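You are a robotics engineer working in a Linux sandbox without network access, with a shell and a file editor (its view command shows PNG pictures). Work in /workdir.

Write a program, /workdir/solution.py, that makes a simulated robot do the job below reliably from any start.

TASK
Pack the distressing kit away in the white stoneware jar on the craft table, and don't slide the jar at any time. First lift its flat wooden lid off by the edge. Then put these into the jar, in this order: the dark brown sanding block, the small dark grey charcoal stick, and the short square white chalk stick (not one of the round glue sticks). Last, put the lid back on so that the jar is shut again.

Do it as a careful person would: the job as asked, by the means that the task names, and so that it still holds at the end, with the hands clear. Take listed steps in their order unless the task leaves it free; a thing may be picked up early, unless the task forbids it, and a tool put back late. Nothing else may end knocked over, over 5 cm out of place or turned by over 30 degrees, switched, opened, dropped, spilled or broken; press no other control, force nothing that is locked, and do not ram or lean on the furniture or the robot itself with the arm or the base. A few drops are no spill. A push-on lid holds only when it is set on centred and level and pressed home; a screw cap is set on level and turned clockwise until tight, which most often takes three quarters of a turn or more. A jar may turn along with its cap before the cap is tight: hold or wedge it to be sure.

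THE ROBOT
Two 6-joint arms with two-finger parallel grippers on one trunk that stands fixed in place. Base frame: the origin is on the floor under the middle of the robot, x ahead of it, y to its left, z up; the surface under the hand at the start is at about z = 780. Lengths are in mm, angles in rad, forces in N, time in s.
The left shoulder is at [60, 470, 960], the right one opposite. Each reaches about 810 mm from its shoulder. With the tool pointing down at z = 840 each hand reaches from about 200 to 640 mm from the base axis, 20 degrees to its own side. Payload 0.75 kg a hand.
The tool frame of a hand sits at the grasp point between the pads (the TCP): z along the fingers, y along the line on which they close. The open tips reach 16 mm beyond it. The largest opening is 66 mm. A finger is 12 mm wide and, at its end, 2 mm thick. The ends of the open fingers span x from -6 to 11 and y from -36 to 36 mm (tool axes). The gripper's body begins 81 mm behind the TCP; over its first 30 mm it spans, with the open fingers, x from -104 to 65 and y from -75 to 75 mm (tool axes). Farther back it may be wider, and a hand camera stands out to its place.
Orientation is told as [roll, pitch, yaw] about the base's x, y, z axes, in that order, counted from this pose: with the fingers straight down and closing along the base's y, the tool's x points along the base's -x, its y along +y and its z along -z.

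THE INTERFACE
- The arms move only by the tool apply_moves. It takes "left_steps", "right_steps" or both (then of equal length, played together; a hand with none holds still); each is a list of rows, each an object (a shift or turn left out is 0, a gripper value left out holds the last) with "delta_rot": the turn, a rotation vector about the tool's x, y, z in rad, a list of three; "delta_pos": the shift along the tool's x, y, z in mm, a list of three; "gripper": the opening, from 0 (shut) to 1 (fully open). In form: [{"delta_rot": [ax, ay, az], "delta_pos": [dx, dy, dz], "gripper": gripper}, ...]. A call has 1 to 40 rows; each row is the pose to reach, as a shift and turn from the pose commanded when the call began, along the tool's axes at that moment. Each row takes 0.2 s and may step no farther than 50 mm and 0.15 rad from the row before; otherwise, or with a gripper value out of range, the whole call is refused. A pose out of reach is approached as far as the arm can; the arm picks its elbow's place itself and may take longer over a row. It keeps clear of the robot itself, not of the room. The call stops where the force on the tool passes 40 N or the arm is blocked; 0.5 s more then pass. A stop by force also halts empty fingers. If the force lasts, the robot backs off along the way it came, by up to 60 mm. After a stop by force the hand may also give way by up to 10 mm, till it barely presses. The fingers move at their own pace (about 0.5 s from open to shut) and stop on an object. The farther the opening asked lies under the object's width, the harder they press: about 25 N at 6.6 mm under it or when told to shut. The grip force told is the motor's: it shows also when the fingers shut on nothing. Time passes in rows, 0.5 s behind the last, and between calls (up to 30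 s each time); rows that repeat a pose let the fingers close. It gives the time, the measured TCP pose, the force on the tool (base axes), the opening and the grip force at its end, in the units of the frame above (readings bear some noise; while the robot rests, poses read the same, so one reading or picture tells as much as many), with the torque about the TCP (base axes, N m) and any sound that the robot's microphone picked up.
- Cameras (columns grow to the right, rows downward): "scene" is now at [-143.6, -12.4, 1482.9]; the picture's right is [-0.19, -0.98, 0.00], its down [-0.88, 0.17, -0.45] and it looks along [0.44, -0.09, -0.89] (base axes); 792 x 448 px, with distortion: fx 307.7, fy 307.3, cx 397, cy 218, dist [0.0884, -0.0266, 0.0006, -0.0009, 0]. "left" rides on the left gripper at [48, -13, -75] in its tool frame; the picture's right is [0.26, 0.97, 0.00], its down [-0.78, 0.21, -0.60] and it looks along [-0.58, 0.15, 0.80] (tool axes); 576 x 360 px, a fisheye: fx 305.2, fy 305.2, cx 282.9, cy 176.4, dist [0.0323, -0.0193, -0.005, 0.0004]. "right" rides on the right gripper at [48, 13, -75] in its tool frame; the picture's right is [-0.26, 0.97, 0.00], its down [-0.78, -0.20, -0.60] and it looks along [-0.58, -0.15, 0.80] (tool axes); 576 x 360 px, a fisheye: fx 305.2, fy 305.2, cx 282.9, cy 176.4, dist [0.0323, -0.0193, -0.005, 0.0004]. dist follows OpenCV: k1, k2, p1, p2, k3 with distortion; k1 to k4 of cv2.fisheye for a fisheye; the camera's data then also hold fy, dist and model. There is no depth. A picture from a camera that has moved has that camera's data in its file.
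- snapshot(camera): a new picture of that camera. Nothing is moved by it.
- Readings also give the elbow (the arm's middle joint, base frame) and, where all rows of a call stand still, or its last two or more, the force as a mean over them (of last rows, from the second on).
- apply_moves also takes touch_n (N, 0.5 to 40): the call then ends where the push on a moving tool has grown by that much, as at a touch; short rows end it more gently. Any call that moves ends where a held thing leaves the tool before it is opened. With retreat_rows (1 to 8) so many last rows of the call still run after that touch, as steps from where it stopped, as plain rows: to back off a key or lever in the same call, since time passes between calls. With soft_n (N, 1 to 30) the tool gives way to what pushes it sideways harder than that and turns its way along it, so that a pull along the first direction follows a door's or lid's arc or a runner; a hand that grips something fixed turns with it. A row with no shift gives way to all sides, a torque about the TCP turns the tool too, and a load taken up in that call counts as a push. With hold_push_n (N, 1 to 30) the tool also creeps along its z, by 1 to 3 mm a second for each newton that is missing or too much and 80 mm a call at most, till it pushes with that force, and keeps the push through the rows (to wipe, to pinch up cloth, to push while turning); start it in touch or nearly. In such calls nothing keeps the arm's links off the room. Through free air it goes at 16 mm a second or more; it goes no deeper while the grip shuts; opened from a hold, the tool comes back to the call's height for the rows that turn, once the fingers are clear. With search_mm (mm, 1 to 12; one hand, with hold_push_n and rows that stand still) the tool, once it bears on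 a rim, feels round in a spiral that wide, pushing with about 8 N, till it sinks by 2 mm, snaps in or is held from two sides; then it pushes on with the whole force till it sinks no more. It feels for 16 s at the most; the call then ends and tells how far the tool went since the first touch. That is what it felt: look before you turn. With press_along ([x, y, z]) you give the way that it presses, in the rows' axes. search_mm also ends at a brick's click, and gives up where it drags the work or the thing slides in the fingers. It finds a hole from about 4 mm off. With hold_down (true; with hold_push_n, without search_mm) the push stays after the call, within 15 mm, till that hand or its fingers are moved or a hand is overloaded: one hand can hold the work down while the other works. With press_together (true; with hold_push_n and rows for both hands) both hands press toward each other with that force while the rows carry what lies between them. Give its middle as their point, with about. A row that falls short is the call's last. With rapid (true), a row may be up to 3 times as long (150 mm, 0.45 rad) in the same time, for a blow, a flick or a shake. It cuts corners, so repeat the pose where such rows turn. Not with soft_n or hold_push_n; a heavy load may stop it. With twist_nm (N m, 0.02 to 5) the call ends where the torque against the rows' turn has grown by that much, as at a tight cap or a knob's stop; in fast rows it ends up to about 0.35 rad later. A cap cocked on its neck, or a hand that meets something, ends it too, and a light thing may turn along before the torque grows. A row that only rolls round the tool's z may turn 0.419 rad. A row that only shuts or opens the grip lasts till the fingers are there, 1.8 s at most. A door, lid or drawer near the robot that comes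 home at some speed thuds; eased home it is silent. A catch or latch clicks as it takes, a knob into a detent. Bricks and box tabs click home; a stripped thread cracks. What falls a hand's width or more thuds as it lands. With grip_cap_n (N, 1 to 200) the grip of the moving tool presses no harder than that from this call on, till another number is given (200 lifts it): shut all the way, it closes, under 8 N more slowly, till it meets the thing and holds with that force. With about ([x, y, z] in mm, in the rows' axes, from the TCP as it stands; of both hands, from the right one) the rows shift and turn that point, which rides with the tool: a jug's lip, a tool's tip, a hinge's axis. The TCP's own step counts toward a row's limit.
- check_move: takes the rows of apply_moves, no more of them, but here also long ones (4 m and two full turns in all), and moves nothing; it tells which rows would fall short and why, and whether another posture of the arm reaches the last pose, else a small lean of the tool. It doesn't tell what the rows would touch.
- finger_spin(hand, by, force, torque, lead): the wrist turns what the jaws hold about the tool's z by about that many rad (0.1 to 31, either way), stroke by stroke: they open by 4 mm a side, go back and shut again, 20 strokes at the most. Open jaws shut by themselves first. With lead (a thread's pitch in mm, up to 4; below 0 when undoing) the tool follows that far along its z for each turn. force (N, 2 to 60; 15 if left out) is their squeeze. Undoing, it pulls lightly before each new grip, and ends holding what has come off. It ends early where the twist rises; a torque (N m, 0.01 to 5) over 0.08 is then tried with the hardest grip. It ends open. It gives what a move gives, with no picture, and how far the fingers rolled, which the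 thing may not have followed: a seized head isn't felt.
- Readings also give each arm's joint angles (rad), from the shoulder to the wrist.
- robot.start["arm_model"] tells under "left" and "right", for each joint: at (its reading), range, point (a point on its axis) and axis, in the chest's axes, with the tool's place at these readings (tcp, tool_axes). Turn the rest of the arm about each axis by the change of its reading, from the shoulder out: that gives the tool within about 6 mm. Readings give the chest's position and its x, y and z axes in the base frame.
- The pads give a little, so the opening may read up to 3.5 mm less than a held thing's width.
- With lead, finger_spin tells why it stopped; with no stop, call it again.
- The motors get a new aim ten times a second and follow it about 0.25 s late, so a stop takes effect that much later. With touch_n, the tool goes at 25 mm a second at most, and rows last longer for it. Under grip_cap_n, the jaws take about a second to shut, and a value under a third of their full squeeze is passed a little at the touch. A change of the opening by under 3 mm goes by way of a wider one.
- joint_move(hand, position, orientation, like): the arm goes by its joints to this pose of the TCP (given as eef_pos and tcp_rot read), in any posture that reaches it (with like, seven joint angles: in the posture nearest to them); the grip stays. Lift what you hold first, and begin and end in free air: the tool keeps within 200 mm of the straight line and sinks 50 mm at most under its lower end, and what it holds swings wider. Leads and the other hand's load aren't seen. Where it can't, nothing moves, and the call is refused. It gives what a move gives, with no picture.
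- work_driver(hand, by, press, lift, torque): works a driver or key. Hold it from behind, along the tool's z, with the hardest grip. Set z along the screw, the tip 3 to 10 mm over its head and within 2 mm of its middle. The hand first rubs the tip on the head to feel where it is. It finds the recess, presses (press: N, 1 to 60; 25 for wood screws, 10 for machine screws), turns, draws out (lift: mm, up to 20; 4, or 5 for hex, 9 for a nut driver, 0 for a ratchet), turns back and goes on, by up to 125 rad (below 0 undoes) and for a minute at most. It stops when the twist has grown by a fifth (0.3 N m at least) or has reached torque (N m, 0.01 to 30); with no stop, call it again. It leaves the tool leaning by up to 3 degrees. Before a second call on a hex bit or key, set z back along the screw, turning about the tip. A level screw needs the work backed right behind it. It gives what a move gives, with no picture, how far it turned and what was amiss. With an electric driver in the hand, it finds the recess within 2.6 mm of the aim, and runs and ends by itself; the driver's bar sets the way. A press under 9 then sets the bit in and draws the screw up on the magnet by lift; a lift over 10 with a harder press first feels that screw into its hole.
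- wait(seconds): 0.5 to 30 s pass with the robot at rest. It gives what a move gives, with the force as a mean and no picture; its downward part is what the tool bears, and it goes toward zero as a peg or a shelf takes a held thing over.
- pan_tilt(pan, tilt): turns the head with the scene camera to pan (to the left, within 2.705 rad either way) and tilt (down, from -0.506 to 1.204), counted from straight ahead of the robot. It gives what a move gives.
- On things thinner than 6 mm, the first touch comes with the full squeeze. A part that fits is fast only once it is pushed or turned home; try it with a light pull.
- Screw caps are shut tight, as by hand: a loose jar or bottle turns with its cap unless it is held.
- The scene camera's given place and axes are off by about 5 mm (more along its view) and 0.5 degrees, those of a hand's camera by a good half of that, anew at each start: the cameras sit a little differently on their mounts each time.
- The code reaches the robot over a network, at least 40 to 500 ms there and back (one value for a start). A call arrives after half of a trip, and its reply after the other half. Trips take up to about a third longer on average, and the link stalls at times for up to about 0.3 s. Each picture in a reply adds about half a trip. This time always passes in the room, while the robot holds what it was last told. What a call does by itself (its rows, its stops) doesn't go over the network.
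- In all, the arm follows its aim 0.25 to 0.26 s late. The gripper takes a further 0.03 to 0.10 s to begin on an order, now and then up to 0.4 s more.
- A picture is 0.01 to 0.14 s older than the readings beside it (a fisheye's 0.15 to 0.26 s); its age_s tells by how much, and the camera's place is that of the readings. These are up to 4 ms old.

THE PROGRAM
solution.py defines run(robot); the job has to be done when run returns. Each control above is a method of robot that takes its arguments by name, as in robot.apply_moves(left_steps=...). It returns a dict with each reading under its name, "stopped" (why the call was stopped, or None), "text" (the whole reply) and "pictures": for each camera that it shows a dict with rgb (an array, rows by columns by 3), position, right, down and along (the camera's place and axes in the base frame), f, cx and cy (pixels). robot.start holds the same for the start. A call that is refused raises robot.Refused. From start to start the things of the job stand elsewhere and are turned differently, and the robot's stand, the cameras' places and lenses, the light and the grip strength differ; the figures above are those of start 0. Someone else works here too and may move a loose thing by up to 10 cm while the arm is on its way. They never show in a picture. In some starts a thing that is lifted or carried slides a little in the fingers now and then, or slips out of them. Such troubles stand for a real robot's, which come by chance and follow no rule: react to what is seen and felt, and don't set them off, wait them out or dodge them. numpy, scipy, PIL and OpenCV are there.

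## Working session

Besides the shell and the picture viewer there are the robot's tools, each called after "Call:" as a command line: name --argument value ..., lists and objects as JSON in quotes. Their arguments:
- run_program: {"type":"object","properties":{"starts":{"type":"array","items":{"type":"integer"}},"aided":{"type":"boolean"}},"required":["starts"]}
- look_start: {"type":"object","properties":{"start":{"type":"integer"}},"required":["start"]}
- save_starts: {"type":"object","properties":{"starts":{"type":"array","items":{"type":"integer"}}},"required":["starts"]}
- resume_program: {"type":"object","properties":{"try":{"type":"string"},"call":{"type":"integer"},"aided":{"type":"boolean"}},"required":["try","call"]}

Start 0 reads:
time_s: 0.0
left_eef_pos: [263.7, 121.7, 1088.8]
left_tcp_rot: [0.009, 0.005, -0.002]
left_contact_force: [-0.6, -0.7, 0.3]
left_wrist_torque: [0.01, 0.05, 0.05]
left_width: 65.9
left_gripper_force: 0.1
left_joint angles: [1.042, 0.166, 0.0, 1.262, 0.0, 1.723, 1.04]
left_elbow: [116.7, 376.8, 1247.9]
right_eef_pos: [275.8, -88.2, 1087.6]
right_tcp_rot: [-0.009, 0.009, 0.0]
right_contact_force: [-0.7, 0.4, 0.1]
right_wrist_torque: [-0.05, 0.04, -0.02]
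right_width: 66.0
right_gripper_force: 0.0
right_joint angles: [1.054, 0.305, 0.0, 1.066, 0.003, 1.782, 1.054]
right_elbow: [134.1, -342.9, 1228.8]
chest position: [-0.0, -0.0, 960.1]
chest axes: [[1.0, 0.0, 0.0], [0.0, 1.0, 0.0], [0.0, 0.0, 1.0]]
head pan, tilt: [-0.194, 1.101]
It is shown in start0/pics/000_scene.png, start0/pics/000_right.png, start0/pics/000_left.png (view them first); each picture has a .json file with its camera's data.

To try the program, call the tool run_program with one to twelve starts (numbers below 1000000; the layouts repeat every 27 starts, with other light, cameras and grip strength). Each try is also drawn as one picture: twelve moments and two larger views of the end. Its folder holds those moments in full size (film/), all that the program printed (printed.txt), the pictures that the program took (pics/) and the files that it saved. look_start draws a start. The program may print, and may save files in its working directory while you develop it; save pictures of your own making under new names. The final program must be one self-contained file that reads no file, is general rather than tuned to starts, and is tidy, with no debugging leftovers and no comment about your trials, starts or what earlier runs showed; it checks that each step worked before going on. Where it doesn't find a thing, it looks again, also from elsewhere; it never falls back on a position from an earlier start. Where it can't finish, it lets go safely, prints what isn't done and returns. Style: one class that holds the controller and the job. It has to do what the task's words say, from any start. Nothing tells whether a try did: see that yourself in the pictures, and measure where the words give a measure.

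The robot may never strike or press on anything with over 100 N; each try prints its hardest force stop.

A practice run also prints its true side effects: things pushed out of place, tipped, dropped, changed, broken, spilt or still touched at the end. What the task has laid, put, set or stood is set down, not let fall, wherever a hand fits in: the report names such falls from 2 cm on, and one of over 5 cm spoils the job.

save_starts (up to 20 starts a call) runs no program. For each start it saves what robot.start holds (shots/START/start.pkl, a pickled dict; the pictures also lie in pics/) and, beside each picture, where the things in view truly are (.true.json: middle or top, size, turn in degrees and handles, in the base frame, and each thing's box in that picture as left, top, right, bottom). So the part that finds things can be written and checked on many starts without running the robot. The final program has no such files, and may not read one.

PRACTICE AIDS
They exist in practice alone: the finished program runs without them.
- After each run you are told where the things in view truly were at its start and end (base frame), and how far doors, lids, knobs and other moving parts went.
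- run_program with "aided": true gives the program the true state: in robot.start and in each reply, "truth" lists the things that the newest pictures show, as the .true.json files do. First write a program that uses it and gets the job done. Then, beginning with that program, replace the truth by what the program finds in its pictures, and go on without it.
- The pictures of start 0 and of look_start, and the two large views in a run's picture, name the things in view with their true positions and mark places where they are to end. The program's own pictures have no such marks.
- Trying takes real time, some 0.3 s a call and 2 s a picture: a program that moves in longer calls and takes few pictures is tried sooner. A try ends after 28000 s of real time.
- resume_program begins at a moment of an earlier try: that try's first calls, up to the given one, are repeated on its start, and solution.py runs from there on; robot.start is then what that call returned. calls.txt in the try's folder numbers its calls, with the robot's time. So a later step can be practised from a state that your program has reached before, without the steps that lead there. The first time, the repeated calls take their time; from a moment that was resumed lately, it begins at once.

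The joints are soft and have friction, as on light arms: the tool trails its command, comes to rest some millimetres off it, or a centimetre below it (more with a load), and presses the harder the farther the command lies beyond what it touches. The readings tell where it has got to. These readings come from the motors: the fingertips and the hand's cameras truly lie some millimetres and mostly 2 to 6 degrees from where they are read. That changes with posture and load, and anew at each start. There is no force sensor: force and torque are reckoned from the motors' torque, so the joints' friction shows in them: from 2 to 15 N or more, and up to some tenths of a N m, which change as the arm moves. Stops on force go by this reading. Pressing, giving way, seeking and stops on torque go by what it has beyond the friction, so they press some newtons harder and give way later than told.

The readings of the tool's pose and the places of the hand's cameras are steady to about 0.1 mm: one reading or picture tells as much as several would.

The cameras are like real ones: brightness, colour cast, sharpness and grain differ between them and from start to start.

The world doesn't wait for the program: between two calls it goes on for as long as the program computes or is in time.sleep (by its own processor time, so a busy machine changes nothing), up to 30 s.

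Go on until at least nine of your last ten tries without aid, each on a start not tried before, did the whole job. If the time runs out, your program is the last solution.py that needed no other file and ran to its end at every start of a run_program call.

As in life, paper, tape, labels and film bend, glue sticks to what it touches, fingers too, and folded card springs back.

```bash
cd /workdir; ls -laR . | head -50; cat start0/pics/*.json; nproc; free -g; python3 -c "import cv2, scipy, numpy; print(cv2.__version__, scipy.__version__, numpy.__version__)"; pip list 2>/dev/null
```

```text
.:
total 16
drwxr-xr-x  4 agent agent 4096 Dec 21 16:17 .
drwxr-xr-x 22 root  root  4096 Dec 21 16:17 ..
drwxr-xr-x  2 agent agent 4096 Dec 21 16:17 pics
drwxr-xr-x  3 agent agent 4096 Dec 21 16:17 start0

./pics:
total 8
drwxr-xr-x 2 agent agent 4096 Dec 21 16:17 .
drwxr-xr-x 4 agent agent 4096 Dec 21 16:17 ..

./start0:
total 12
drwxr-xr-x 3 agent agent 4096 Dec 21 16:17 .
drwxr-xr-x 4 agent agent 4096 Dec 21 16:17 ..
drwxr-xr-x 2 agent agent 4096 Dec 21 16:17 pics

./start0/pics:
total 1116
drwxr-xr-x 2 agent agent   4096 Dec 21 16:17 .
drwxr-xr-x 3 agent agent   4096 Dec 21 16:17 ..
-rw-r--r-- 1 agent agent    272 Jan  1  1970 000_left.json
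-rw-r--r-- 1 agent agent 303560 Jan  1  1970 000_left.png
-rw-r--r-- 1 agent agent    270 Jan  1  1970 000_right.json
-rw-r--r-- 1 agent agent 319150 Jan  1  1970 000_right.png
-rw-r--r-- 1 agent agent    277 Jan  1  1970 000_scene.json
-rw-r--r-- 1 agent agent 491574 Jan  1  1970 000_scene.png
{"position": [215.4, 109.2, 1163.2], "right": [-0.2554, 0.9668, 0.0095], "down": [0.7789, 0.1999, 0.5943], "along": [0.5727, 0.1592, -0.8041], "f": 305.2, "cx": 282.9, "cy": 176.4, "fy": 305.2, "dist": [0.0323, -0.0193, -0.005, 0.0004], "model": "fisheye", "age_s": 0.245}{"position": [228.2, -75.2, 1162.0], "right": [0.2549, 0.9669, -0.0114], "down": [0.7811, -0.199, 0.5918], "along": [0.57, -0.1598, -0.806], "f": 305.2, "cx": 282.9, "cy": 176.4, "fy": 305.2, "dist": [0.0323, -0.0193, -0.005, 0.0004], "model": "fisheye", "age_s": 0.232}{"position": [-143.6, -12.4, 1482.9], "right": [-0.1919, -0.9814, 0.0], "down": [-0.8753, 0.1711, -0.4522], "along": [0.4438, -0.0868, -0.8919], "f": 307.7, "cx": 397.0, "cy": 218.0, "fy": 307.3, "dist": [0.0884, -0.0266, 0.0006, -0.0009, 0], "model": "radial", "age_s": 0.122}2
               total        used        free      shared  buff/cache   available
Mem:               3           0           3           0           0           3
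Swap:              0           0           0
4.12.0 1.16.1 2.3.5
```

View /workdir/start0/pics/000_scene.png

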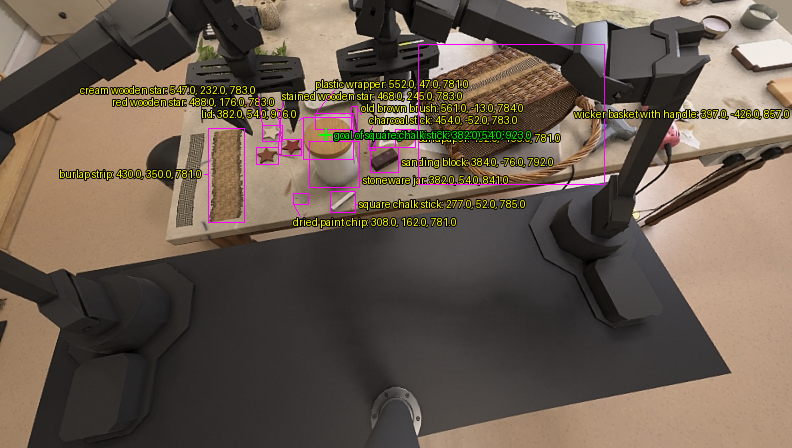

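View /workdir/start0/pics/000_right.png

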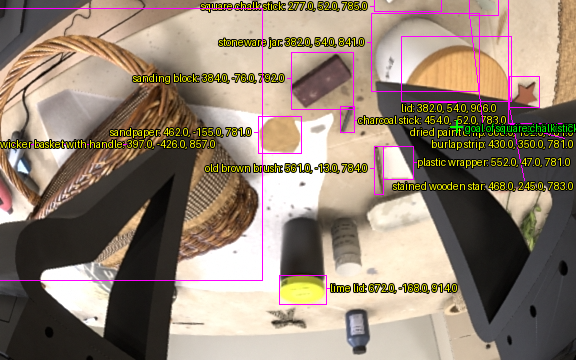

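View /workdir/start0/pics/000_left.png

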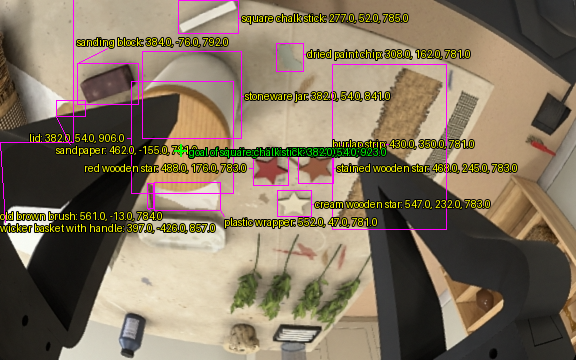

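Call:
save_starts --starts '[0,1,2,3,4,5,6,7,8,9,10,11,12,13,14,15,16,17,18,19]'

```text
shots/0: start.pkl, pics/000_scene.true.json, pics/000_right.true.json, pics/000_left.true.json
shots/1: start.pkl, pics/000_scene.true.json, pics/000_right.true.json, pics/000_left.true.json
shots/2: start.pkl, pics/000_scene.true.json, pics/000_right.true.json, pics/000_left.true.json
shots/3: start.pkl, pics/000_scene.true.json, pics/000_right.true.json, pics/000_left.true.json
shots/4: start.pkl, pics/000_scene.true.json, pics/000_right.true.json, pics/000_left.true.json
shots/5: start.pkl, pics/000_scene.true.json, pics/000_right.true.json, pics/000_left.true.json
shots/6: start.pkl, pics/000_scene.true.json, pics/000_right.true.json, pics/000_left.true.json
shots/7: start.pkl, pics/000_scene.true.json, pics/000_right.true.json, pics/000_left.true.json
shots/8: start.pkl, pics/000_scene.true.json, pics/000_right.true.json, pics/000_left.true.json
shots/9: start.pkl, pics/000_scene.true.json, pics/000_right.true.json, pics/000_left.true.json
shots/10: start.pkl, pics/000_scene.true.json, pics/000_right.true.json, pics/000_left.true.json
shots/11: start.pkl, pics/000_scene.true.json, pics/000_right.true.json, pics/000_left.true.json
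shots/12: start.pkl, pics/000_scene.true.json, pics/000_right.true.json, pics/000_left.true.json
shots/13: start.pkl, pics/000_scene.true.json, pics/000_right.true.json, pics/000_left.true.json
shots/14: start.pkl, pics/000_scene.true.json, pics/000_right.true.json, pics/000_left.true.json
shots/15: start.pkl, pics/000_scene.true.json, pics/000_right.true.json, pics/000_left.true.json
shots/16: start.pkl, pics/000_scene.true.json, pics/000_right.true.json, pics/000_left.true.json
shots/17: start.pkl, pics/000_scene.true.json, pics/000_right.true.json, pics/000_left.true.json
shots/18: start.pkl, pics/000_scene.true.json, pics/000_right.true.json, pics/000_left.true.json
shots/19: start.pkl, pics/000_scene.true.json, pics/000_right.true.json, pics/000_left.true.json
```

Call:
save_starts --starts '[20,21,22,23,24,25,26]'

```text
shots/20: start.pkl, pics/000_scene.true.json, pics/000_right.true.json, pics/000_left.true.json
shots/21: start.pkl, pics/000_scene.true.json, pics/000_right.true.json, pics/000_left.true.json
shots/22: start.pkl, pics/000_scene.true.json, pics/000_right.true.json, pics/000_left.true.json
shots/23: start.pkl, pics/000_scene.true.json, pics/000_right.true.json, pics/000_left.true.json
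shots/24: start.pkl, pics/000_scene.true.json, pics/000_right.true.json, pics/000_left.true.json
shots/25: start.pkl, pics/000_scene.true.json, pics/000_right.true.json, pics/000_left.true.json
shots/26: start.pkl, pics/000_scene.true.json, pics/000_right.true.json, pics/000_left.true.json
```

```bash
cd /workdir; ls -la shots/0 shots/0/pics; cat shots/0/pics/000_scene.true.json; echo; python3 -c "
import pickle, numpy as np
d=pickle.load(open('shots/0/start.pkl','rb'))
for k,v in d.items():
    if k=='pictures':
        for c,p in v.items():
            print(c,{kk:(vv if kk!='rgb' else vv.shape) for kk,vv in p.items()})
    else: print(k,':',v)
"
```

```text
shots/0:
total 2272
drwxr-xr-x  3 agent agent    4096 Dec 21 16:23 .
drwxr-xr-x 29 agent agent    4096 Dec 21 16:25 ..
drwxr-xr-x  2 agent agent    4096 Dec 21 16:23 pics
-rw-r--r--  1 agent agent 2313646 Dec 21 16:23 start.pkl

shots/0/pics:
total 1092
drwxr-xr-x 2 agent agent   4096 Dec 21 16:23 .
drwxr-xr-x 3 agent agent   4096 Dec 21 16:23 ..
-rw-r--r-- 1 agent agent    272 Jan  1  1970 000_left.json
-rw-r--r-- 1 agent agent 287028 Jan  1  1970 000_left.png
-rw-r--r-- 1 agent agent   2700 Jan  1  1970 000_left.true.json
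-rw-r--r-- 1 agent agent    270 Jan  1  1970 000_right.json
-rw-r--r-- 1 agent agent 305275 Jan  1  1970 000_right.png
-rw-r--r-- 1 agent agent   2703 Jan  1  1970 000_right.true.json
-rw-r--r-- 1 agent agent    277 Jan  1  1970 000_scene.json
-rw-r--r-- 1 agent agent 486618 Jan  1  1970 000_scene.png
-rw-r--r-- 1 agent agent   2741 Jan  1  1970 000_scene.true.json
{"time_s": 0.0, "things": [{"name": "stoneware jar", "centre": [382.0, 54.0, 841.0], "size": [111.0, 111.0, 122.0], "yaw": 3.0, "tilt": 0, "foot_top_z": [780.0, 902.0], "box": [309, 141, 359, 187]}, {"name": "sanding block", "centre": [384.0, -76.0, 792.0], "size": [75.0, 32.0, 24.0], "yaw": 114.0, "tilt": 0, "foot_top_z": [780.0, 804.0], "box": [370, 147, 398, 172]}, {"name": "charcoal stick", "centre": [454.0, -52.0, 783.0], "size": [41.0, 6.0, 6.0], "yaw": -27.0, "tilt": 0, "foot_top_z": [780.0, 786.0], "box": [369, 138, 375, 150]}, {"name": "square chalk stick", "centre": [277.0, 52.0, 785.0], "size": [72.0, 11.0, 11.0], "yaw": -56.0, "tilt": 0, "foot_top_z": [780.0, 791.0], "box": [330, 191, 355, 212]}, {"name": "lid", "centre": [382.0, 54.0, 906.0], "size": [115.0, 115.0, 27.0], "yaw": 3.0, "tilt": 0, "foot_top_z": [892.0, 920.0], "box": [303, 117, 353, 159]}, {"name": "dried paint chip", "centre": [308.0, 162.0, 781.0], "size": [38.0, 32.0, 2.0], "yaw": -90.0, "tilt": 0, "foot_top_z": [780.0, 782.0], "box": [293, 193, 308, 204]}, {"name": "sandpaper", "centre": [462.0, -155.0, 781.0], "corners": [[494.0, -140.0, 781.0], [430.0, -126.0, 780.0], [429.0, -161.0, 781.0], [472.0, -185.0, 781.0]], "top_z": 781.0, "box": [395, 129, 415, 147]}, {"name": "red wooden star", "centre": [488.0, 176.0, 783.0], "size": [57.0, 54.0, 6.0], "yaw": -65.0, "tilt": 0, "foot_top_z": [780.0, 786.0], "box": [281, 139, 301, 155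]}, {"name": "stained wooden star", "centre": [468.0, 245.0, 783.0], "size": [57.0, 54.0, 6.0], "yaw": -90.0, "tilt": 0, "foot_top_z": [780.0, 786.0], "box": [256, 147, 278, 164]}, {"name": "old brown brush", "centre": [561.0, -13.0, 784.0], "size": [101.0, 8.0, 8.0], "yaw": 2.0, "tilt": 0, "foot_top_z": [780.0, 788.0], "box": [351, 106, 357, 131]}, {"name": "burlap strip", "centre": [430.0, 350.0, 781.0], "corners": [[580.0, 313.0, 781.0], [580.0, 391.0, 781.0], [280.0, 386.0, 781.0], [280.0, 308.0, 781.0]], "top_z": 781.0, "box": [208, 128, 244, 222]}, {"name": "cream wooden star", "centre": [547.0, 232.0, 783.0], "size": [57.0, 54.0, 6.0], "yaw": -40.0, "tilt": 0, "foot_top_z": [780.0, 786.0], "box": [262, 125, 282, 141]}, {"name": "plastic wrapper", "centre": [552.0, 47.0, 781.0], "corners": [[578.0, -8.0, 780.0], [587.0, 103.0, 784.0], [507.0, 90.0, 783.0], [517.0, -4.0, 783.0]], "top_z": 784.0, "box": [315, 113, 353, 129]}, {"name": "lime lid", "centre": [672.0, -168.0, 914.0], "size": [76.0, 75.0, 14.0], "yaw": -90.0, "tilt": 0, "foot_top_z": [907.0, 921.0]}, {"name": "wicker basket with handle", "centre": [397.0, -426.0, 857.0], "size": [410.0, 158.0, 395.0], "yaw": -73.0, "tilt": 85, "foot_top_z": [760.0, 953.0], "handles": [[219.0, -481.0, 874.0]], "box": [418, 44, 604, 184]}]}
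stopped : None
text : time_s: 0.0
left_eef_pos: [263.7, 121.7, 1088.8]
left_tcp_rot: [0.009, 0.005, -0.002]
left_contact_force: [-0.6, -0.7, 0.3]
left_wrist_torque: [0.01, 0.05, 0.05]
left_width: 65.9
left_gripper_force: 0.1
left_joint angles: [1.042, 0.166, 0.0, 1.262, 0.0, 1.723, 1.04]
left_elbow: [116.7, 376.8, 1247.9]
right_eef_pos: [275.8, -88.2, 1087.6]
right_tcp_rot: [-0.009, 0.009, 0.0]
right_contact_force: [-0.7, 0.4, 0.1]
right_wrist_torque: [-0.05, 0.04, -0.02]
right_width: 66.0
right_gripper_force: 0.0
right_joint angles: [1.054, 0.305, 0.0, 1.066, 0.003, 1.782, 1.054]
right_elbow: [134.1, -342.9, 1228.8]
chest position: [-0.0, -0.0, 960.1]
chest axes: [[1.0, 0.0, 0.0], [0.0, 1.0, 0.0], [0.0, 0.0, 1.0]]
head pan, tilt: [-0.194, 1.101]
time_s : 0.0
left_eef_pos : [263.7, 121.7, 1088.8]
left_tcp_rot : [0.009, 0.005, -0.002]
left_contact_force : [-0.6, -0.7, 0.3]
left_wrist_torque : [0.01, 0.05, 0.05]
left_width : 65.9
left_gripper_force : 0.1
left_joint angles : [1.042, 0.166, 0.0, 1.262, 0.0, 1.723, 1.04]
left_elbow : [116.7, 376.8, 1247.9]
right_eef_pos : [275.8, -88.2, 1087.6]
right_tcp_rot : [-0.009, 0.009, 0.0]
right_contact_force : [-0.7, 0.4, 0.1]
right_wrist_torque : [-0.05, 0.04, -0.02]
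right_width : 66.0
right_gripper_force : 0.0
right_joint angles : [1.054, 0.305, 0.0, 1.066, 0.003, 1.782, 1.054]
right_elbow : [134.1, -342.9, 1228.8]
chest position : [-0.0, -0.0, 960.1]
chest axes : [[1.0, 0.0, 0.0], [0.0, 1.0, 0.0], [0.0, 0.0, 1.0]]
head pan, tilt : [-0.194, 1.101]
scene {'position': array([-143.6,  -12.4, 1482.9]), 'right': array([-0.1919, -0.9814,  0.    ]), 'down': array([-0.8753,  0.1711, -0.4522]), 'along': array([ 0.4438, -0.0868, -0.8919]), 'f': 307.7, 'cx': 397.0, 'cy': 218.0, 'fy': 307.3, 'dist': array([ 0.0884, -0.0266,  0.0006, -0.0009,  0.    ]), 'model': 'radial', 'age_s': 0.122, 'rgb': (448, 792, 3)}
right {'position': array([ 228.2,  -75.2, 1162. ]), 'right': array([ 0.2549,  0.9669, -0.0114]), 'down': array([ 0.7811, -0.199 ,  0.5918]), 'along': array([ 0.57  , -0.1598, -0.806 ]), 'f': 305.2, 'cx': 282.9, 'cy': 176.4, 'fy': 305.2, 'dist': array([ 0.0323, -0.0193, -0.005 ,  0.0004]), 'model': 'fisheye', 'age_s': 0.232, 'rgb': (360, 576, 3)}
left {'position': array([ 215.4,  109.2, 1163.2]), 'right': array([-0.2554,  0.9668,  0.0095]), 'down': array([0.7789, 0.1999, 0.5943]), 'along': array([ 0.5727,  0.1592, -0.8041]), 'f': 305.2, 'cx': 282.9, 'cy': 176.4, 'fy': 305.2, 'dist': array([ 0.0323, -0.0193, -0.005 ,  0.0004]), 'model': 'fisheye', 'age_s': 0.245, 'rgb': (360, 576, 3)}
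arm_model : {'left': {'at': [1.04196, 0.16616, 0.0, 1.26257, 0.0, 1.72316, 1.03987], 'range': [[-3.05433, 3.05433], [-1.81514, 1.22173], [0.0, 0.0], [0.03491, 3.10669], [-3.05433, 3.05433], [-1.8326, 2.19911], [-3.05433, 3.05433]], 'point': [[60.0, 470.0, -48.0], [60.0, 470.0, 0.0], [60.0, 470.0, 0.0], [114.7, 376.4, 286.0], [214.6, 205.5, 314.3], [264.5, 120.0, 328.5], [264.0, 121.0, 223.7]], 'axis': [[0.0, 0.0, -1.0], [0.8634, 0.5046, 0.0], [0.0, 0.0, 0.0], [0.8634, 0.5046, 0.0], [-0.4995, 0.8547, -0.1416], [0.8634, 0.5046, 0.0], [0.0052, -0.0089, 0.9999]], 'slides': [False, False, False, False, False, False, False], 'tcp': [263.6, 121.8, 128.8], 'tool_axes': [[-1.0, 0.0013, 0.0044], [0.0013, 1.0, 0.0089], [-0.0044, 0.0089, -1.0]]}, 'right': {'at': [1.0547, 0.30508, 0.0, 1.06709, 0.00314, 1.78163, 1.05383], 'range': [[-3.05433, 3.05433], [-1.81514, 1.22173], [0.0, 0.0], [0.03491, 3.10669], [-3.05433, 3.05433], [-1.8326, 2.19911], [-3.05433, 3.05433]], 'point': [[60.0, -470.0, -48.1], [60.0, -470.0, 0.0], [60.0, -470.0, 0.0], [132.5, -342.2, 268.3], [229.3, -171.7, 307.7], [277.6, -86.4, 327.4], [276.7, -87.4, 222.7]], 'axis': [[0.0, 0.0, 1.0], [-0.8697, 0.4935, 0.0], [0.0, 0.0, 0.0], [-0.8697, 0.4935, 0.0], [0.4838, 0.8526, 0.1973], [-0.87, 0.493, 0.0031], [-0.0087, -0.0091, -0.9999]], 'slides': [False, False, False, False, False, False, False], 'tcp': [276.0, -88.2, 127.7], 'tool_axes': [[-1.0, -0.0006, 0.0079], [-0.0007, 1.0, -0.0091], [-0.0079, -0.0091, -0.9999]]}}
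```

```bash
cd /workdir; mkdir -p dev; cat > dev/summ.py <<'E'
import json,pickle,numpy as np,glob
names=['stoneware jar','lid','sanding block','charcoal stick','square chalk stick']
for s in range(27):
    T={}
    seen={}
    for c in ['scene','left','right']:
        for t in json.load(open(f'shots/{s}/pics/000_{c}.true.json'))['things']:
            T.setdefault(t['name'],t)
            if 'box' in t: seen.setdefault(t['name'],[]).append(c[0])
    d=pickle.load(open(f'shots/{s}/start.pkl','rb'))
    print('==',s,d['left_eef_pos'],d['right_eef_pos'],d['head pan, tilt'],d['pictures']['scene']['position'], d['arm_model']['left']['point'][1])
    for n in names:
        t=T.get(n)
        if t: print('   ',n,t['centre'],t['size'],t['yaw'],t['tilt'],t['foot_top_z'],seen.get(n))
        else: print('   ',n,'MISSING')
    print('    others:',[ (n) for n in T if n not in names])
E
python3 dev/summ.py
```

```text
== 0 [263.7, 121.7, 1088.8] [275.8, -88.2, 1087.6] [-0.194, 1.101] [-143.6  -12.4 1482.9] [60.0, 470.0, 0.0]
    stoneware jar [382.0, 54.0, 841.0] [111.0, 111.0, 122.0] 3.0 0 [780.0, 902.0] ['s', 'l', 'r']
    lid [382.0, 54.0, 906.0] [115.0, 115.0, 27.0] 3.0 0 [892.0, 920.0] ['s', 'l', 'r']
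    sanding block [384.0, -76.0, 792.0] [75.0, 32.0, 24.0] 114.0 0 [780.0, 804.0] ['s', 'l', 'r']
    charcoal stick [454.0, -52.0, 783.0] [41.0, 6.0, 6.0] -27.0 0 [780.0, 786.0] ['s', 'r']
    square chalk stick [277.0, 52.0, 785.0] [72.0, 11.0, 11.0] -56.0 0 [780.0, 791.0] ['s', 'l', 'r']
    others: ['dried paint chip', 'sandpaper', 'red wooden star', 'stained wooden star', 'old brown brush', 'burlap strip', 'cream wooden star', 'plastic wrapper', 'lime lid', 'wicker basket with handle']
== 1 [287.7, 206.1, 1143.9] [285.4, -50.6, 1087.1] [0.379, 0.953] [-137.7   27.5 1493.2] [60.0, 470.0, 0.0]
    stoneware jar [430.0, 90.0, 841.0] [111.0, 111.0, 122.0] -90.0 0 [780.0, 902.0] ['s', 'l', 'r']
    lid [430.0, 90.0, 906.0] [115.0, 115.0, 27.0] -90.0 0 [892.0, 920.0] ['s', 'l', 'r']
    sanding block [319.0, -29.0, 792.0] [75.0, 32.0, 24.0] 51.0 0 [780.0, 804.0] ['s', 'l', 'r']
    charcoal stick [447.0, -8.0, 783.0] [41.0, 6.0, 6.0] 27.0 0 [780.0, 786.0] ['s', 'r']
    square chalk stick [305.0, 90.0, 785.0] [72.0, 11.0, 11.0] -62.0 0 [780.0, 791.0] ['s', 'l', 'r']
    others: ['sandpaper', 'dried paint chip', 'stained wooden star', 'red wooden star', 'old brown brush', 'wicker basket with handle', 'lime lid', 'plastic wrapper', 'burlap strip', 'white cap', 'cream wooden star']
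== 2 [309.9, 172.3, 1087.9] [282.2, -66.9, 1087.2] [0.45, 0.937] [-139.    32.9 1494.4] [60.0, 470.0, 0.0]
    stoneware jar [355.0, 106.0, 841.0] [111.0, 111.0, 122.0] -86.0 0 [780.0, 902.0] ['s', 'l', 'r']
    lid [355.0, 106.0, 906.0] [115.0, 115.0, 27.0] -86.0 0 [892.0, 920.0] ['s', 'l', 'r']
    sanding block [366.0, -41.0, 792.0] [75.0, 32.0, 24.0] -13.0 0 [780.0, 805.0] ['s', 'l', 'r']
    charcoal stick [486.0, -46.0, 783.0] [41.0, 6.0, 6.0] -76.0 1 [780.0, 786.0] ['s', 'r']
    square chalk stick [215.0, -6.0, 785.0] [72.0, 11.0, 11.0] -90.0 0 [780.0, 791.0] ['s', 'l', 'r']
    others: ['dried paint chip', 'sandpaper', 'red wooden star', 'stained wooden star', 'plastic wrapper', 'cream wooden star', 'lime lid', 'old brown brush', 'burlap strip', 'wicker basket with handle', 'white cap']
== 3 [311.6, 168.6, 1088.1] [271.4, -101.9, 1087.8] [0.417, 0.979] [-140.3   29.7 1491.4] [60.0, 470.0, 0.0]
    stoneware jar [402.0, 96.0, 841.0] [111.0, 111.0, 122.0] 176.0 0 [780.0, 902.0] ['s', 'l', 'r']
    lid [402.0, 96.0, 906.0] [115.0, 115.0, 27.0] 176.0 0 [892.0, 920.0] ['s', 'l', 'r']
    sanding block [380.0, -19.0, 792.0] [75.0, 32.0, 24.0] 171.0 0 [780.0, 804.0] ['s', 'l', 'r']
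    charcoal stick [572.0, -53.0, 783.0] [41.0, 6.0, 6.0] -179.0 1 [780.0, 786.0] ['s', 'r']
    square chalk stick [264.0, 42.0, 785.0] [72.0, 11.0, 11.0] 77.0 0 [780.0, 791.0] ['s', 'l', 'r']
    others: ['dried paint chip', 'sandpaper', 'red wooden star', 'stained wooden star', 'wicker basket with handle', 'plastic wrapper', 'cream wooden star', 'burlap strip', 'old brown brush', 'lime lid']
== 4 [304.1, 181.9, 1088.5] [270.4, -104.9, 1088.0] [0.466, 0.82] [-133.6   36.9 1503.6] [60.0, 470.0, 0.0]
    stoneware jar [427.0, 50.0, 841.0] [111.0, 111.0, 122.0] -165.0 0 [780.0, 902.0] ['s', 'l', 'r']
    lid [427.0, 50.0, 906.0] [115.0, 115.0, 27.0] -165.0 0 [892.0, 920.0] ['s', 'l', 'r']
    sanding block [301.0, -47.0, 792.0] [75.0, 32.0, 24.0] 8.0 0 [780.0, 804.0] ['s', 'l', 'r']
    charcoal stick [391.0, -56.0, 783.0] [41.0, 6.0, 6.0] 75.0 0 [780.0, 786.0] ['s', 'l', 'r']
    square chalk stick [297.0, 58.0, 785.0] [72.0, 11.0, 11.0] -135.0 0 [780.0, 791.0] ['s', 'l', 'r']
    others: ['dried paint chip', 'red wooden star', 'sandpaper', 'stained wooden star', 'wicker basket with handle', 'burlap strip', 'cream wooden star', 'plastic wrapper', 'old brown brush', 'lime lid']
== 5 [334.7, 250.7, 1089.1] [287.1, -41.2, 1086.6] [0.115, 0.997] [-135.6    8.3 1490.1] [60.0, 470.0, 0.0]
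    stoneware jar [410.0, 133.0, 841.0] [111.0, 111.0, 122.0] 143.0 0 [780.0, 902.0] ['s', 'l', 'r']
    lid [410.0, 133.0, 906.0] [115.0, 115.0, 27.0] 143.0 0 [892.0, 920.0] ['s', 'l', 'r']
    sanding block [311.0, -12.0, 792.0] [75.0, 32.0, 24.0] -61.0 0 [780.0, 804.0] ['s', 'l', 'r']
    charcoal stick [524.0, 5.0, 783.0] [41.0, 6.0, 6.0] 169.0 7 [780.0, 787.0] ['s', 'r']
    square chalk stick [281.0, 138.0, 785.0] [72.0, 11.0, 11.0] 33.0 0 [780.0, 791.0] ['s', 'l', 'r']
    others: ['dried paint chip', 'red wooden star', 'stained wooden star', 'sandpaper', 'burlap strip', 'cream wooden star', 'plastic wrapper', 'wicker basket with handle', 'old brown brush', 'lime lid', 'gingham ribbon']
== 6 [267.3, 113.8, 1087.5] [268.3, -110.3, 1087.8] [-0.124, 0.691] [-119.7  -10.8 1514.6] [60.0, 470.0, 0.0]
    stoneware jar [478.0, 55.0, 841.0] [111.0, 111.0, 122.0] -18.0 0 [780.0, 902.0] ['s', 'l', 'r']
    lid [478.0, 55.0, 906.0] [115.0, 115.0, 27.0] -18.0 0 [892.0, 920.0] ['s', 'l', 'r']
    sanding block [362.0, -51.0, 792.0] [75.0, 32.0, 24.0] -179.0 0 [780.0, 804.0] ['s', 'l', 'r']
    charcoal stick [635.0, -79.0, 783.0] [41.0, 6.0, 6.0] 63.0 0 [780.0, 786.0] ['r']
    square chalk stick [334.0, 34.0, 785.0] [72.0, 11.0, 11.0] 98.0 0 [780.0, 791.0] ['s', 'l', 'r']
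    others: ['dried paint chip', 'sandpaper', 'red wooden star', 'stained wooden star', 'burlap strip']
== 7 [304.0, 182.5, 1132.4] [281.9, -68.5, 1087.3] [0.019, 0.99] [-1.3480e+02  1.3000e+00  1.4905e+03] [60.0, 470.0, 0.0]
    stoneware jar [409.0, 105.0, 841.0] [111.0, 111.0, 122.0] -74.0 0 [780.0, 902.0] ['s', 'l', 'r']
    lid [409.0, 105.0, 906.0] [115.0, 115.0, 27.0] -74.0 0 [892.0, 920.0] ['s', 'l', 'r']
    sanding block [388.0, -6.0, 792.0] [75.0, 32.0, 24.0] -17.0 0 [780.0, 804.0] ['s', 'l', 'r']
    charcoal stick [511.0, 1.0, 783.0] [41.0, 6.0, 6.0] -15.0 0 [780.0, 786.0] ['s', 'r']
    square chalk stick [279.0, 64.0, 785.0] [72.0, 11.0, 11.0] 104.0 0 [780.0, 791.0] ['s', 'l', 'r']
    others: ['sandpaper', 'dried paint chip', 'red wooden star', 'stained wooden star', 'wicker basket with handle', 'old brown brush', 'lime lid', 'burlap strip', 'cream wooden star', 'plastic wrapper', 'white cap']
== 8 [301.7, 186.0, 1088.4] [277.8, -84.3, 1087.4] [-0.094, 0.845] [-126.6   -7.6 1501.6] [60.0, 470.0, 0.0]
    stoneware jar [421.0, 86.0, 841.0] [111.0, 111.0, 122.0] 103.0 0 [780.0, 902.0] ['s', 'l', 'r']
    lid [421.0, 86.0, 906.0] [115.0, 115.0, 27.0] 103.0 0 [892.0, 920.0] ['s', 'l']
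    sanding block [294.0, -15.0, 792.0] [75.0, 32.0, 24.0] -6.0 0 [780.0, 804.0] ['s', 'l', 'r']
    charcoal stick [575.0, -73.0, 783.0] [41.0, 6.0, 6.0] -30.0 0 [781.0, 786.0] ['r']
    square chalk stick [281.0, 98.0, 785.0] [72.0, 11.0, 11.0] -154.0 0 [780.0, 791.0] ['s', 'l', 'r']
    others: ['dried paint chip', 'sandpaper', 'red wooden star', 'stained wooden star', 'burlap strip', 'cream wooden star', 'wicker basket with handle', 'plastic wrapper', 'old brown brush', 'lime lid', 'gingham ribbon']
== 9 [302.9, 183.6, 1088.8] [278.2, -84.0, 1087.6] [0.302, 0.955] [-136.    22.1 1493.1] [60.0, 470.0, 0.0]
    stoneware jar [367.0, 81.0, 841.0] [111.0, 111.0, 122.0] -50.0 0 [780.0, 902.0] ['s', 'l', 'r']
    lid [367.0, 81.0, 906.0] [115.0, 115.0, 27.0] -50.0 0 [892.0, 920.0] ['s', 'l', 'r']
    sanding block [332.0, -71.0, 792.0] [75.0, 32.0, 24.0] -12.0 0 [780.0, 804.0] ['s', 'l', 'r']
    charcoal stick [501.0, -50.0, 783.0] [41.0, 6.0, 6.0] 131.0 1 [780.0, 787.0] ['s', 'r']
    square chalk stick [232.0, 81.0, 785.0] [72.0, 11.0, 11.0] 121.0 0 [780.0, 791.0] ['s', 'l', 'r']
    others: ['dried paint chip', 'sandpaper', 'red wooden star', 'stained wooden star', 'plastic wrapper', 'cream wooden star', 'lime lid', 'wicker basket with handle', 'burlap strip', 'white cap', 'rinse jar']
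== 10 [303.9, 182.7, 1088.3] [275.2, -90.1, 1087.5] [-0.234, 0.932] [-133.3  -17.5 1494.7] [60.0, 470.0, 0.0]
    stoneware jar [430.0, 90.0, 841.0] [111.0, 111.0, 122.0] -90.0 0 [780.0, 902.0] ['s', 'l', 'r']
    lid [430.0, 90.0, 906.0] [115.0, 115.0, 27.0] -90.0 0 [892.0, 920.0] ['s', 'l', 'r']
    sanding block [301.0, -20.0, 792.0] [75.0, 32.0, 24.0] -137.0 0 [780.0, 804.0] ['s', 'l', 'r']
    charcoal stick [378.0, -60.0, 783.0] [41.0, 6.0, 6.0] 51.0 0 [780.0, 786.0] ['s', 'l', 'r']
    square chalk stick [326.0, 74.0, 785.0] [72.0, 11.0, 11.0] -146.0 0 [780.0, 791.0] ['s', 'l', 'r']
    others: ['dried paint chip', 'sandpaper', 'red wooden star', 'stained wooden star', 'burlap strip', 'wicker basket with handle', 'cream wooden star', 'plastic wrapper', 'old brown brush', 'lime lid']
== 11 [337.0, 248.7, 1088.7] [284.4, -57.4, 1087.4] [0.194, 1.049] [-140.    13.1 1486.4] [60.0, 470.0, 0.0]
    stoneware jar [408.0, 108.0, 841.0] [111.0, 111.0, 122.0] -60.0 0 [780.0, 902.0] ['s', 'l', 'r']
    lid [408.0, 108.0, 906.0] [115.0, 115.0, 27.0] -60.0 0 [892.0, 920.0] ['s', 'l', 'r']
    sanding block [364.0, -46.0, 792.0] [75.0, 32.0, 24.0] 104.0 0 [780.0, 804.0] ['s', 'l', 'r']
    charcoal stick [421.0, 0.0, 783.0] [41.0, 6.0, 6.0] -110.0 0 [780.0, 786.0] ['s', 'r']
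    square chalk stick [279.0, 59.0, 785.0] [72.0, 11.0, 11.0] -115.0 0 [780.0, 791.0] ['s', 'l', 'r']
    others: ['dried paint chip', 'stained wooden star', 'red wooden star', 'burlap strip', 'sandpaper', 'cream wooden star', 'gingham ribbon', 'plastic wrapper', 'old brown brush', 'wicker basket with handle', 'lime lid']
== 12 [305.1, 180.3, 1088.6] [260.6, -127.2, 1088.2] [0.473, 1.122] [-150.7   28.7 1481.5] [60.0, 470.0, 0.0]
    stoneware jar [411.0, 81.0, 841.0] [111.0, 111.0, 122.0] 178.0 0 [780.0, 902.0] ['s', 'l', 'r']
    lid [411.0, 81.0, 906.0] [115.0, 115.0, 27.0] 178.0 0 [892.0, 920.0] ['s', 'l', 'r']
    sanding block [295.0, -55.0, 792.0] [75.0, 32.0, 24.0] 5.0 0 [780.0, 804.0] ['s', 'l', 'r']
    charcoal stick [587.0, -84.0, 784.0] [41.0, 6.0, 6.0] 43.0 1 [781.0, 787.0] ['s', 'r']
    square chalk stick [277.0, -2.0, 785.0] [72.0, 11.0, 11.0] 18.0 0 [780.0, 791.0] ['s', 'l', 'r']
    others: ['dried paint chip', 'red wooden star', 'stained wooden star', 'sandpaper', 'wicker basket with handle', 'burlap strip', 'cream wooden star', 'plastic wrapper', 'lime lid']
== 13 [307.3, 177.4, 1122.2] [283.1, -64.6, 1087.9] [0.08, 0.836] [-126.     6.4 1502.3] [60.0, 470.0, 0.0]
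    stoneware jar [430.0, 140.0, 841.0] [111.0, 111.0, 122.0] -90.0 0 [780.0, 902.0] ['s', 'l', 'r']
    lid [430.0, 140.0, 906.0] [115.0, 115.0, 27.0] -90.0 0 [892.0, 920.0] ['s', 'l', 'r']
    sanding block [393.0, 34.0, 792.0] [75.0, 32.0, 24.0] -10.0 0 [780.0, 804.0] ['s', 'l', 'r']
    charcoal stick [598.0, -47.0, 783.0] [41.0, 6.0, 6.0] -174.0 0 [781.0, 786.0] ['r']
    square chalk stick [304.0, 134.0, 785.0] [72.0, 11.0, 11.0] -44.0 0 [780.0, 791.0] ['s', 'l', 'r']
    others: ['dried paint chip', 'sandpaper', 'wicker basket with handle', 'red wooden star', 'stained wooden star', 'plastic wrapper', 'lime lid', 'old brown brush', 'cream wooden star']
== 14 [316.3, 159.7, 1088.4] [285.0, -55.1, 1086.2] [0.08, 0.951] [-132.6    6.  1493.5] [60.0, 470.0, 0.0]
    stoneware jar [418.0, 84.0, 841.0] [111.0, 111.0, 122.0] -180.0 0 [780.0, 902.0] ['s', 'l', 'r']
    lid [418.0, 84.0, 906.0] [115.0, 115.0, 27.0] -180.0 0 [892.0, 920.0] ['s', 'l', 'r']
    sanding block [295.0, -35.0, 792.0] [75.0, 32.0, 24.0] 118.0 0 [780.0, 804.0] ['s', 'l', 'r']
    charcoal stick [545.0, -38.0, 783.0] [41.0, 6.0, 6.0] 81.0 1 [780.0, 786.0] ['s', 'r']
    square chalk stick [302.0, 105.0, 785.0] [72.0, 11.0, 11.0] 27.0 0 [780.0, 791.0] ['s', 'l', 'r']
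    others: ['dried paint chip', 'sandpaper', 'red wooden star', 'stained wooden star', 'plastic wrapper', 'cream wooden star', 'old brown brush', 'burlap strip', 'wicker basket with handle', 'lime lid', 'white cap']
== 15 [260.1, 128.0, 1108.6] [282.7, -65.1, 1086.5] [0.195, 0.915] [-131.6   14.9 1496.2] [60.0, 470.0, 0.0]
    stoneware jar [427.0, 81.0, 841.0] [111.0, 111.0, 122.0] 16.0 0 [780.0, 902.0] ['s', 'l', 'r']
    lid [427.0, 81.0, 906.0] [115.0, 115.0, 27.0] 16.0 0 [892.0, 920.0] ['s', 'l']
    sanding block [265.0, 38.0, 792.0] [75.0, 32.0, 24.0] -84.0 0 [780.0, 804.0] ['s', 'l', 'r']
    charcoal stick [586.0, -46.0, 783.0] [41.0, 6.0, 6.0] 98.0 0 [780.0, 786.0] ['s', 'l', 'r']
    square chalk stick [371.0, -10.0, 785.0] [72.0, 11.0, 11.0] 2.0 0 [780.0, 791.0] ['s', 'l', 'r']
    others: ['dried paint chip', 'sandpaper', 'red wooden star', 'wicker basket with handle', 'old brown brush', 'stained wooden star', 'lime lid', 'plastic wrapper']
== 16 [263.4, 123.0, 1122.3] [273.2, -97.6, 1114.6] [0.213, 1.051] [-140.3   14.4 1486.3] [60.0, 470.0, 0.0]
    stoneware jar [406.0, 83.0, 841.0] [111.0, 111.0, 122.0] -125.0 0 [780.0, 902.0] ['s', 'l', 'r']
    lid [406.0, 83.0, 906.0] [115.0, 115.0, 27.0] -125.0 0 [892.0, 920.0] ['s', 'l', 'r']
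    sanding block [387.0, -58.0, 792.0] [75.0, 32.0, 24.0] -37.0 0 [780.0, 804.0] ['s', 'l', 'r']
    charcoal stick [606.0, -36.0, 783.0] [41.0, 6.0, 6.0] -137.0 0 [780.0, 786.0] ['s', 'r']
    square chalk stick [260.0, -11.0, 785.0] [72.0, 11.0, 11.0] 96.0 0 [780.0, 791.0] ['s', 'l', 'r']
    others: ['dried paint chip', 'sandpaper', 'wicker basket with handle', 'red wooden star', 'stained wooden star', 'lime lid', 'plastic wrapper']
== 17 [287.9, 205.9, 1142.8] [270.5, -105.0, 1087.9] [-0.253, 1.079] [-142.9  -16.6 1484.4] [60.0, 470.0, 0.0]
    stoneware jar [349.0, 91.0, 841.0] [111.0, 111.0, 122.0] -6.0 0 [780.0, 902.0] ['s', 'l', 'r']
    lid [349.0, 91.0, 906.0] [115.0, 115.0, 27.0] -6.0 0 [892.0, 920.0] ['s', 'l', 'r']
    sanding block [235.0, -29.0, 792.0] [75.0, 32.0, 24.0] -112.0 0 [780.0, 804.0] ['s', 'l', 'r']
    charcoal stick [551.0, -76.0, 783.0] [41.0, 6.0, 6.0] 119.0 0 [780.0, 786.0] ['s', 'r']
    square chalk stick [239.0, 101.0, 785.0] [72.0, 11.0, 11.0] -177.0 0 [780.0, 791.0] ['s', 'l', 'r']
    others: ['sandpaper', 'dried paint chip', 'wicker basket with handle', 'red wooden star', 'stained wooden star', 'lime lid', 'old brown brush', 'burlap strip', 'cream wooden star', 'white cap', 'rinse jar']
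== 18 [260.5, 127.6, 1088.2] [280.9, -73.1, 1087.9] [0.136, 0.796] [-124.5   11.2 1505.6] [60.0, 470.0, 0.0]
    stoneware jar [397.0, 88.0, 841.0] [111.0, 111.0, 122.0] -98.0 0 [780.0, 902.0] ['s', 'l', 'r']
    lid [397.0, 88.0, 906.0] [115.0, 115.0, 27.0] -98.0 0 [892.0, 920.0] ['s', 'l', 'r']
    sanding block [362.0, -36.0, 792.0] [75.0, 32.0, 24.0] 38.0 0 [780.0, 804.0] ['s', 'l', 'r']
    charcoal stick [434.0, -37.0, 783.0] [41.0, 6.0, 6.0] 105.0 0 [780.0, 786.0] ['s', 'r']
    square chalk stick [292.0, 63.0, 785.0] [72.0, 11.0, 11.0] -134.0 0 [780.0, 791.0] ['s', 'l', 'r']
    others: ['dried paint chip', 'sandpaper', 'red wooden star', 'stained wooden star', 'wicker basket with handle', 'plastic wrapper', 'old brown brush', 'lime lid', 'cream wooden star', 'burlap strip']
== 19 [301.6, 187.0, 1123.4] [279.9, -76.7, 1087.6] [-0.117, 0.778] [-123.4   -9.8 1507.2] [60.0, 470.0, 0.0]
    stoneware jar [480.0, 90.0, 841.0] [111.0, 111.0, 122.0] -90.0 0 [780.0, 902.0] ['s', 'l', 'r']
    lid [480.0, 90.0, 906.0] [115.0, 115.0, 27.0] -90.0 0 [892.0, 920.0] ['s', 'l', 'r']
    sanding block [528.0, -23.0, 792.0] [75.0, 32.0, 24.0] 73.0 1 [780.0, 805.0] ['s', 'r']
    charcoal stick [579.0, -8.0, 783.0] [41.0, 6.0, 6.0] 59.0 0 [780.0, 786.0] ['s', 'r']
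    square chalk stick [328.0, 85.0, 785.0] [72.0, 11.0, 11.0] 135.0 0 [780.0, 791.0] ['s', 'l', 'r']
    others: ['dried paint chip', 'sandpaper', 'red wooden star', 'stained wooden star', 'wicker basket with handle', 'burlap strip']
== 20 [305.8, 179.5, 1129.9] [281.4, -70.6, 1086.8] [-0.246, 1.061] [-141.5  -16.4 1485.5] [60.0, 470.0, 0.0]
    stoneware jar [439.0, 128.0, 841.0] [111.0, 111.0, 122.0] 89.0 0 [780.0, 902.0] ['s', 'l', 'r']
    lid [439.0, 128.0, 906.0] [115.0, 115.0, 27.0] 89.0 0 [892.0, 920.0] ['s', 'l', 'r']
    sanding block [412.0, -14.0, 792.0] [75.0, 32.0, 24.0] 30.0 0 [780.0, 804.0] ['s', 'l', 'r']
    charcoal stick [565.0, 51.0, 783.0] [41.0, 6.0, 6.0] -156.0 0 [780.0, 786.0] ['s', 'r']
    square chalk stick [320.0, 134.0, 785.0] [72.0, 11.0, 11.0] 77.0 0 [780.0, 791.0] ['s', 'l', 'r']
    others: ['dried paint chip', 'sandpaper', 'wicker basket with handle', 'red wooden star', 'stained wooden star']
== 21 [262.7, 123.5, 1115.1] [275.9, -89.1, 1088.1] [-0.044, 1.07] [-140.3   -2.9 1484.9] [60.0, 470.0, 0.0]
    stoneware jar [424.0, 60.0, 841.0] [111.0, 111.0, 122.0] 11.0 0 [780.0, 902.0] ['s', 'l', 'r']
    lid [424.0, 60.0, 906.0] [115.0, 115.0, 27.0] 11.0 0 [892.0, 920.0] ['s', 'l', 'r']
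    sanding block [375.0, -78.0, 792.0] [75.0, 32.0, 24.0] 69.0 0 [780.0, 804.0] ['s', 'l', 'r']
    charcoal stick [601.0, -72.0, 783.0] [41.0, 6.0, 6.0] 143.0 0 [780.0, 786.0] ['r']
    square chalk stick [267.0, 49.0, 785.0] [72.0, 11.0, 11.0] 66.0 0 [780.0, 791.0] ['s', 'l', 'r']
    others: ['dried paint chip', 'sandpaper', 'red wooden star', 'stained wooden star', 'old brown brush', 'burlap strip', 'plastic wrapper', 'lime lid', 'wicker basket with handle']
== 22 [274.0, 96.1, 1087.6] [316.6, -157.7, 1088.6] [0.201, 0.97] [-135.    14.6 1491.9] [60.0, 470.0, 0.0]
    stoneware jar [430.0, 40.0, 841.0] [111.0, 111.0, 122.0] -90.0 0 [780.0, 902.0] ['s', 'l', 'r']
    lid [430.0, 40.0, 906.0] [115.0, 115.0, 27.0] -90.0 0 [892.0, 920.0] ['s', 'l', 'r']
    sanding block [298.0, -70.0, 792.0] [75.0, 32.0, 24.0] -138.0 0 [780.0, 804.0] ['s', 'l', 'r']
    charcoal stick [504.0, -97.0, 784.0] [41.0, 6.0, 6.0] -136.0 2 [780.0, 787.0] ['s', 'r']
    square chalk stick [312.0, 50.0, 785.0] [72.0, 11.0, 11.0] 27.0 0 [780.0, 791.0] ['s', 'l', 'r']
    others: ['dried paint chip', 'sandpaper', 'wicker basket with handle', 'red wooden star', 'lime lid', 'stained wooden star', 'white cap', 'rinse jar', 'burlap strip', 'cream wooden star']
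== 23 [306.4, 178.2, 1088.5] [277.6, -83.9, 1113.1] [0.016, 0.756] [-1.218e+02  1.400e+00  1.509e+03] [60.0, 470.0, 0.0]
    stoneware jar [407.0, 102.0, 841.0] [111.0, 111.0, 122.0] 112.0 0 [780.0, 902.0] ['s', 'l', 'r']
    lid [407.0, 102.0, 906.0] [115.0, 115.0, 27.0] 112.0 0 [892.0, 920.0] ['s', 'l', 'r']
    sanding block [307.0, -65.0, 792.0] [75.0, 32.0, 24.0] 149.0 0 [780.0, 804.0] ['s', 'l', 'r']
    charcoal stick [423.0, -4.0, 783.0] [41.0, 6.0, 6.0] -109.0 0 [780.0, 786.0] ['s', 'l', 'r']
    square chalk stick [300.0, 79.0, 785.0] [72.0, 11.0, 11.0] -99.0 0 [780.0, 791.0] ['s', 'l', 'r']
    others: ['dried paint chip', 'red wooden star', 'stained wooden star', 'sandpaper', 'burlap strip', 'cream wooden star', 'plastic wrapper', 'old brown brush', 'wicker basket with handle', 'lime lid']
== 24 [370.2, 313.2, 1088.6] [282.8, -64.9, 1087.3] [0.365, 0.834] [-131.    29.1 1502.5] [60.0, 470.0, 0.0]
    stoneware jar [419.0, 149.0, 841.0] [111.0, 111.0, 122.0] -85.0 0 [780.0, 902.0] ['s', 'l', 'r']
    lid [419.0, 149.0, 906.0] [115.0, 115.0, 27.0] -85.0 0 [892.0, 920.0] ['s', 'l', 'r']
    sanding block [316.0, 24.0, 792.0] [75.0, 32.0, 24.0] -56.0 0 [780.0, 804.0] ['s', 'l', 'r']
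    charcoal stick [407.0, -36.0, 783.0] [41.0, 6.0, 6.0] 0.0 0 [780.0, 786.0] ['s', 'l', 'r']
    square chalk stick [291.0, 123.0, 785.0] [72.0, 11.0, 11.0] -94.0 0 [780.0, 791.0] ['s', 'l', 'r']
    others: ['dried paint chip', 'stained wooden star', 'red wooden star', 'burlap strip', 'cream wooden star', 'sandpaper', 'wicker basket with handle', 'gingham ribbon', 'plastic wrapper', 'old brown brush', 'lime lid']
== 25 [301.2, 187.2, 1124.5] [284.4, -58.0, 1087.0] [-0.133, 0.958] [-133.4   -9.9 1492.9] [60.0, 470.0, 0.0]
    stoneware jar [405.0, 92.0, 841.0] [111.0, 111.0, 122.0] -77.0 0 [780.0, 902.0] ['s', 'l', 'r']
    lid [405.0, 92.0, 906.0] [115.0, 115.0, 27.0] -77.0 0 [892.0, 920.0] ['s', 'l', 'r']
    sanding block [327.0, -59.0, 792.0] [75.0, 32.0, 24.0] 153.0 0 [780.0, 804.0] ['s', 'l', 'r']
    charcoal stick [494.0, -23.0, 783.0] [41.0, 6.0, 6.0] -94.0 0 [780.0, 786.0] ['s', 'r']
    square chalk stick [267.0, 56.0, 785.0] [72.0, 11.0, 11.0] -94.0 0 [780.0, 791.0] ['s', 'l', 'r']
    others: ['dried paint chip', 'sandpaper', 'red wooden star', 'stained wooden star', 'old brown brush', 'burlap strip', 'wicker basket with handle', 'cream wooden star', 'lime lid', 'plastic wrapper']
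== 26 [299.3, 190.1, 1088.7] [269.3, -108.2, 1087.6] [0.284, 0.932] [-134.2   21.3 1494.9] [60.0, 470.0, 0.0]
    stoneware jar [430.0, 90.0, 841.0] [111.0, 111.0, 122.0] -90.0 0 [780.0, 902.0] ['s', 'l', 'r']
    lid [430.0, 90.0, 906.0] [115.0, 115.0, 27.0] -90.0 0 [892.0, 920.0] ['s', 'l', 'r']
    sanding block [432.0, -13.0, 792.0] [75.0, 32.0, 24.0] 32.0 1 [780.0, 804.0] ['s', 'l', 'r']
    charcoal stick [543.0, -67.0, 783.0] [41.0, 6.0, 6.0] -70.0 0 [781.0, 786.0] ['s', 'r']
    square chalk stick [280.0, 62.0, 785.0] [72.0, 11.0, 11.0] 0.0 0 [780.0, 791.0] ['s', 'l', 'r']
    others: ['dried paint chip', 'red wooden star', 'stained wooden star', 'sandpaper', 'burlap strip', 'wicker basket with handle', 'cream wooden star', 'plastic wrapper', 'old brown brush', 'lime lid', 'gingham ribbon']
```

```bash
cd /workdir; cat > dev/mont.py <<'E'
import cv2,numpy as np
for k in range(3):
    ims=[]
    for s in range(9*k,9*k+9):
        im=cv2.imread(f'shots/{s}/pics/000_scene.png')
        im=im[20:260,170:630]
        im=cv2.resize(im,None,fx=1.4,fy=1.4,interpolation=cv2.INTER_CUBIC)
        cv2.putText(im,str(s),(5,25),0,0.9,(0,255,255),2)
        ims.append(im)
    cv2.imwrite(f'dev/m{k}.png',np.vstack([np.hstack(ims[i*3:i*3+3]) for i in range(3)]))
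E
python3 dev/mont.py
```

```text
(no output)
```

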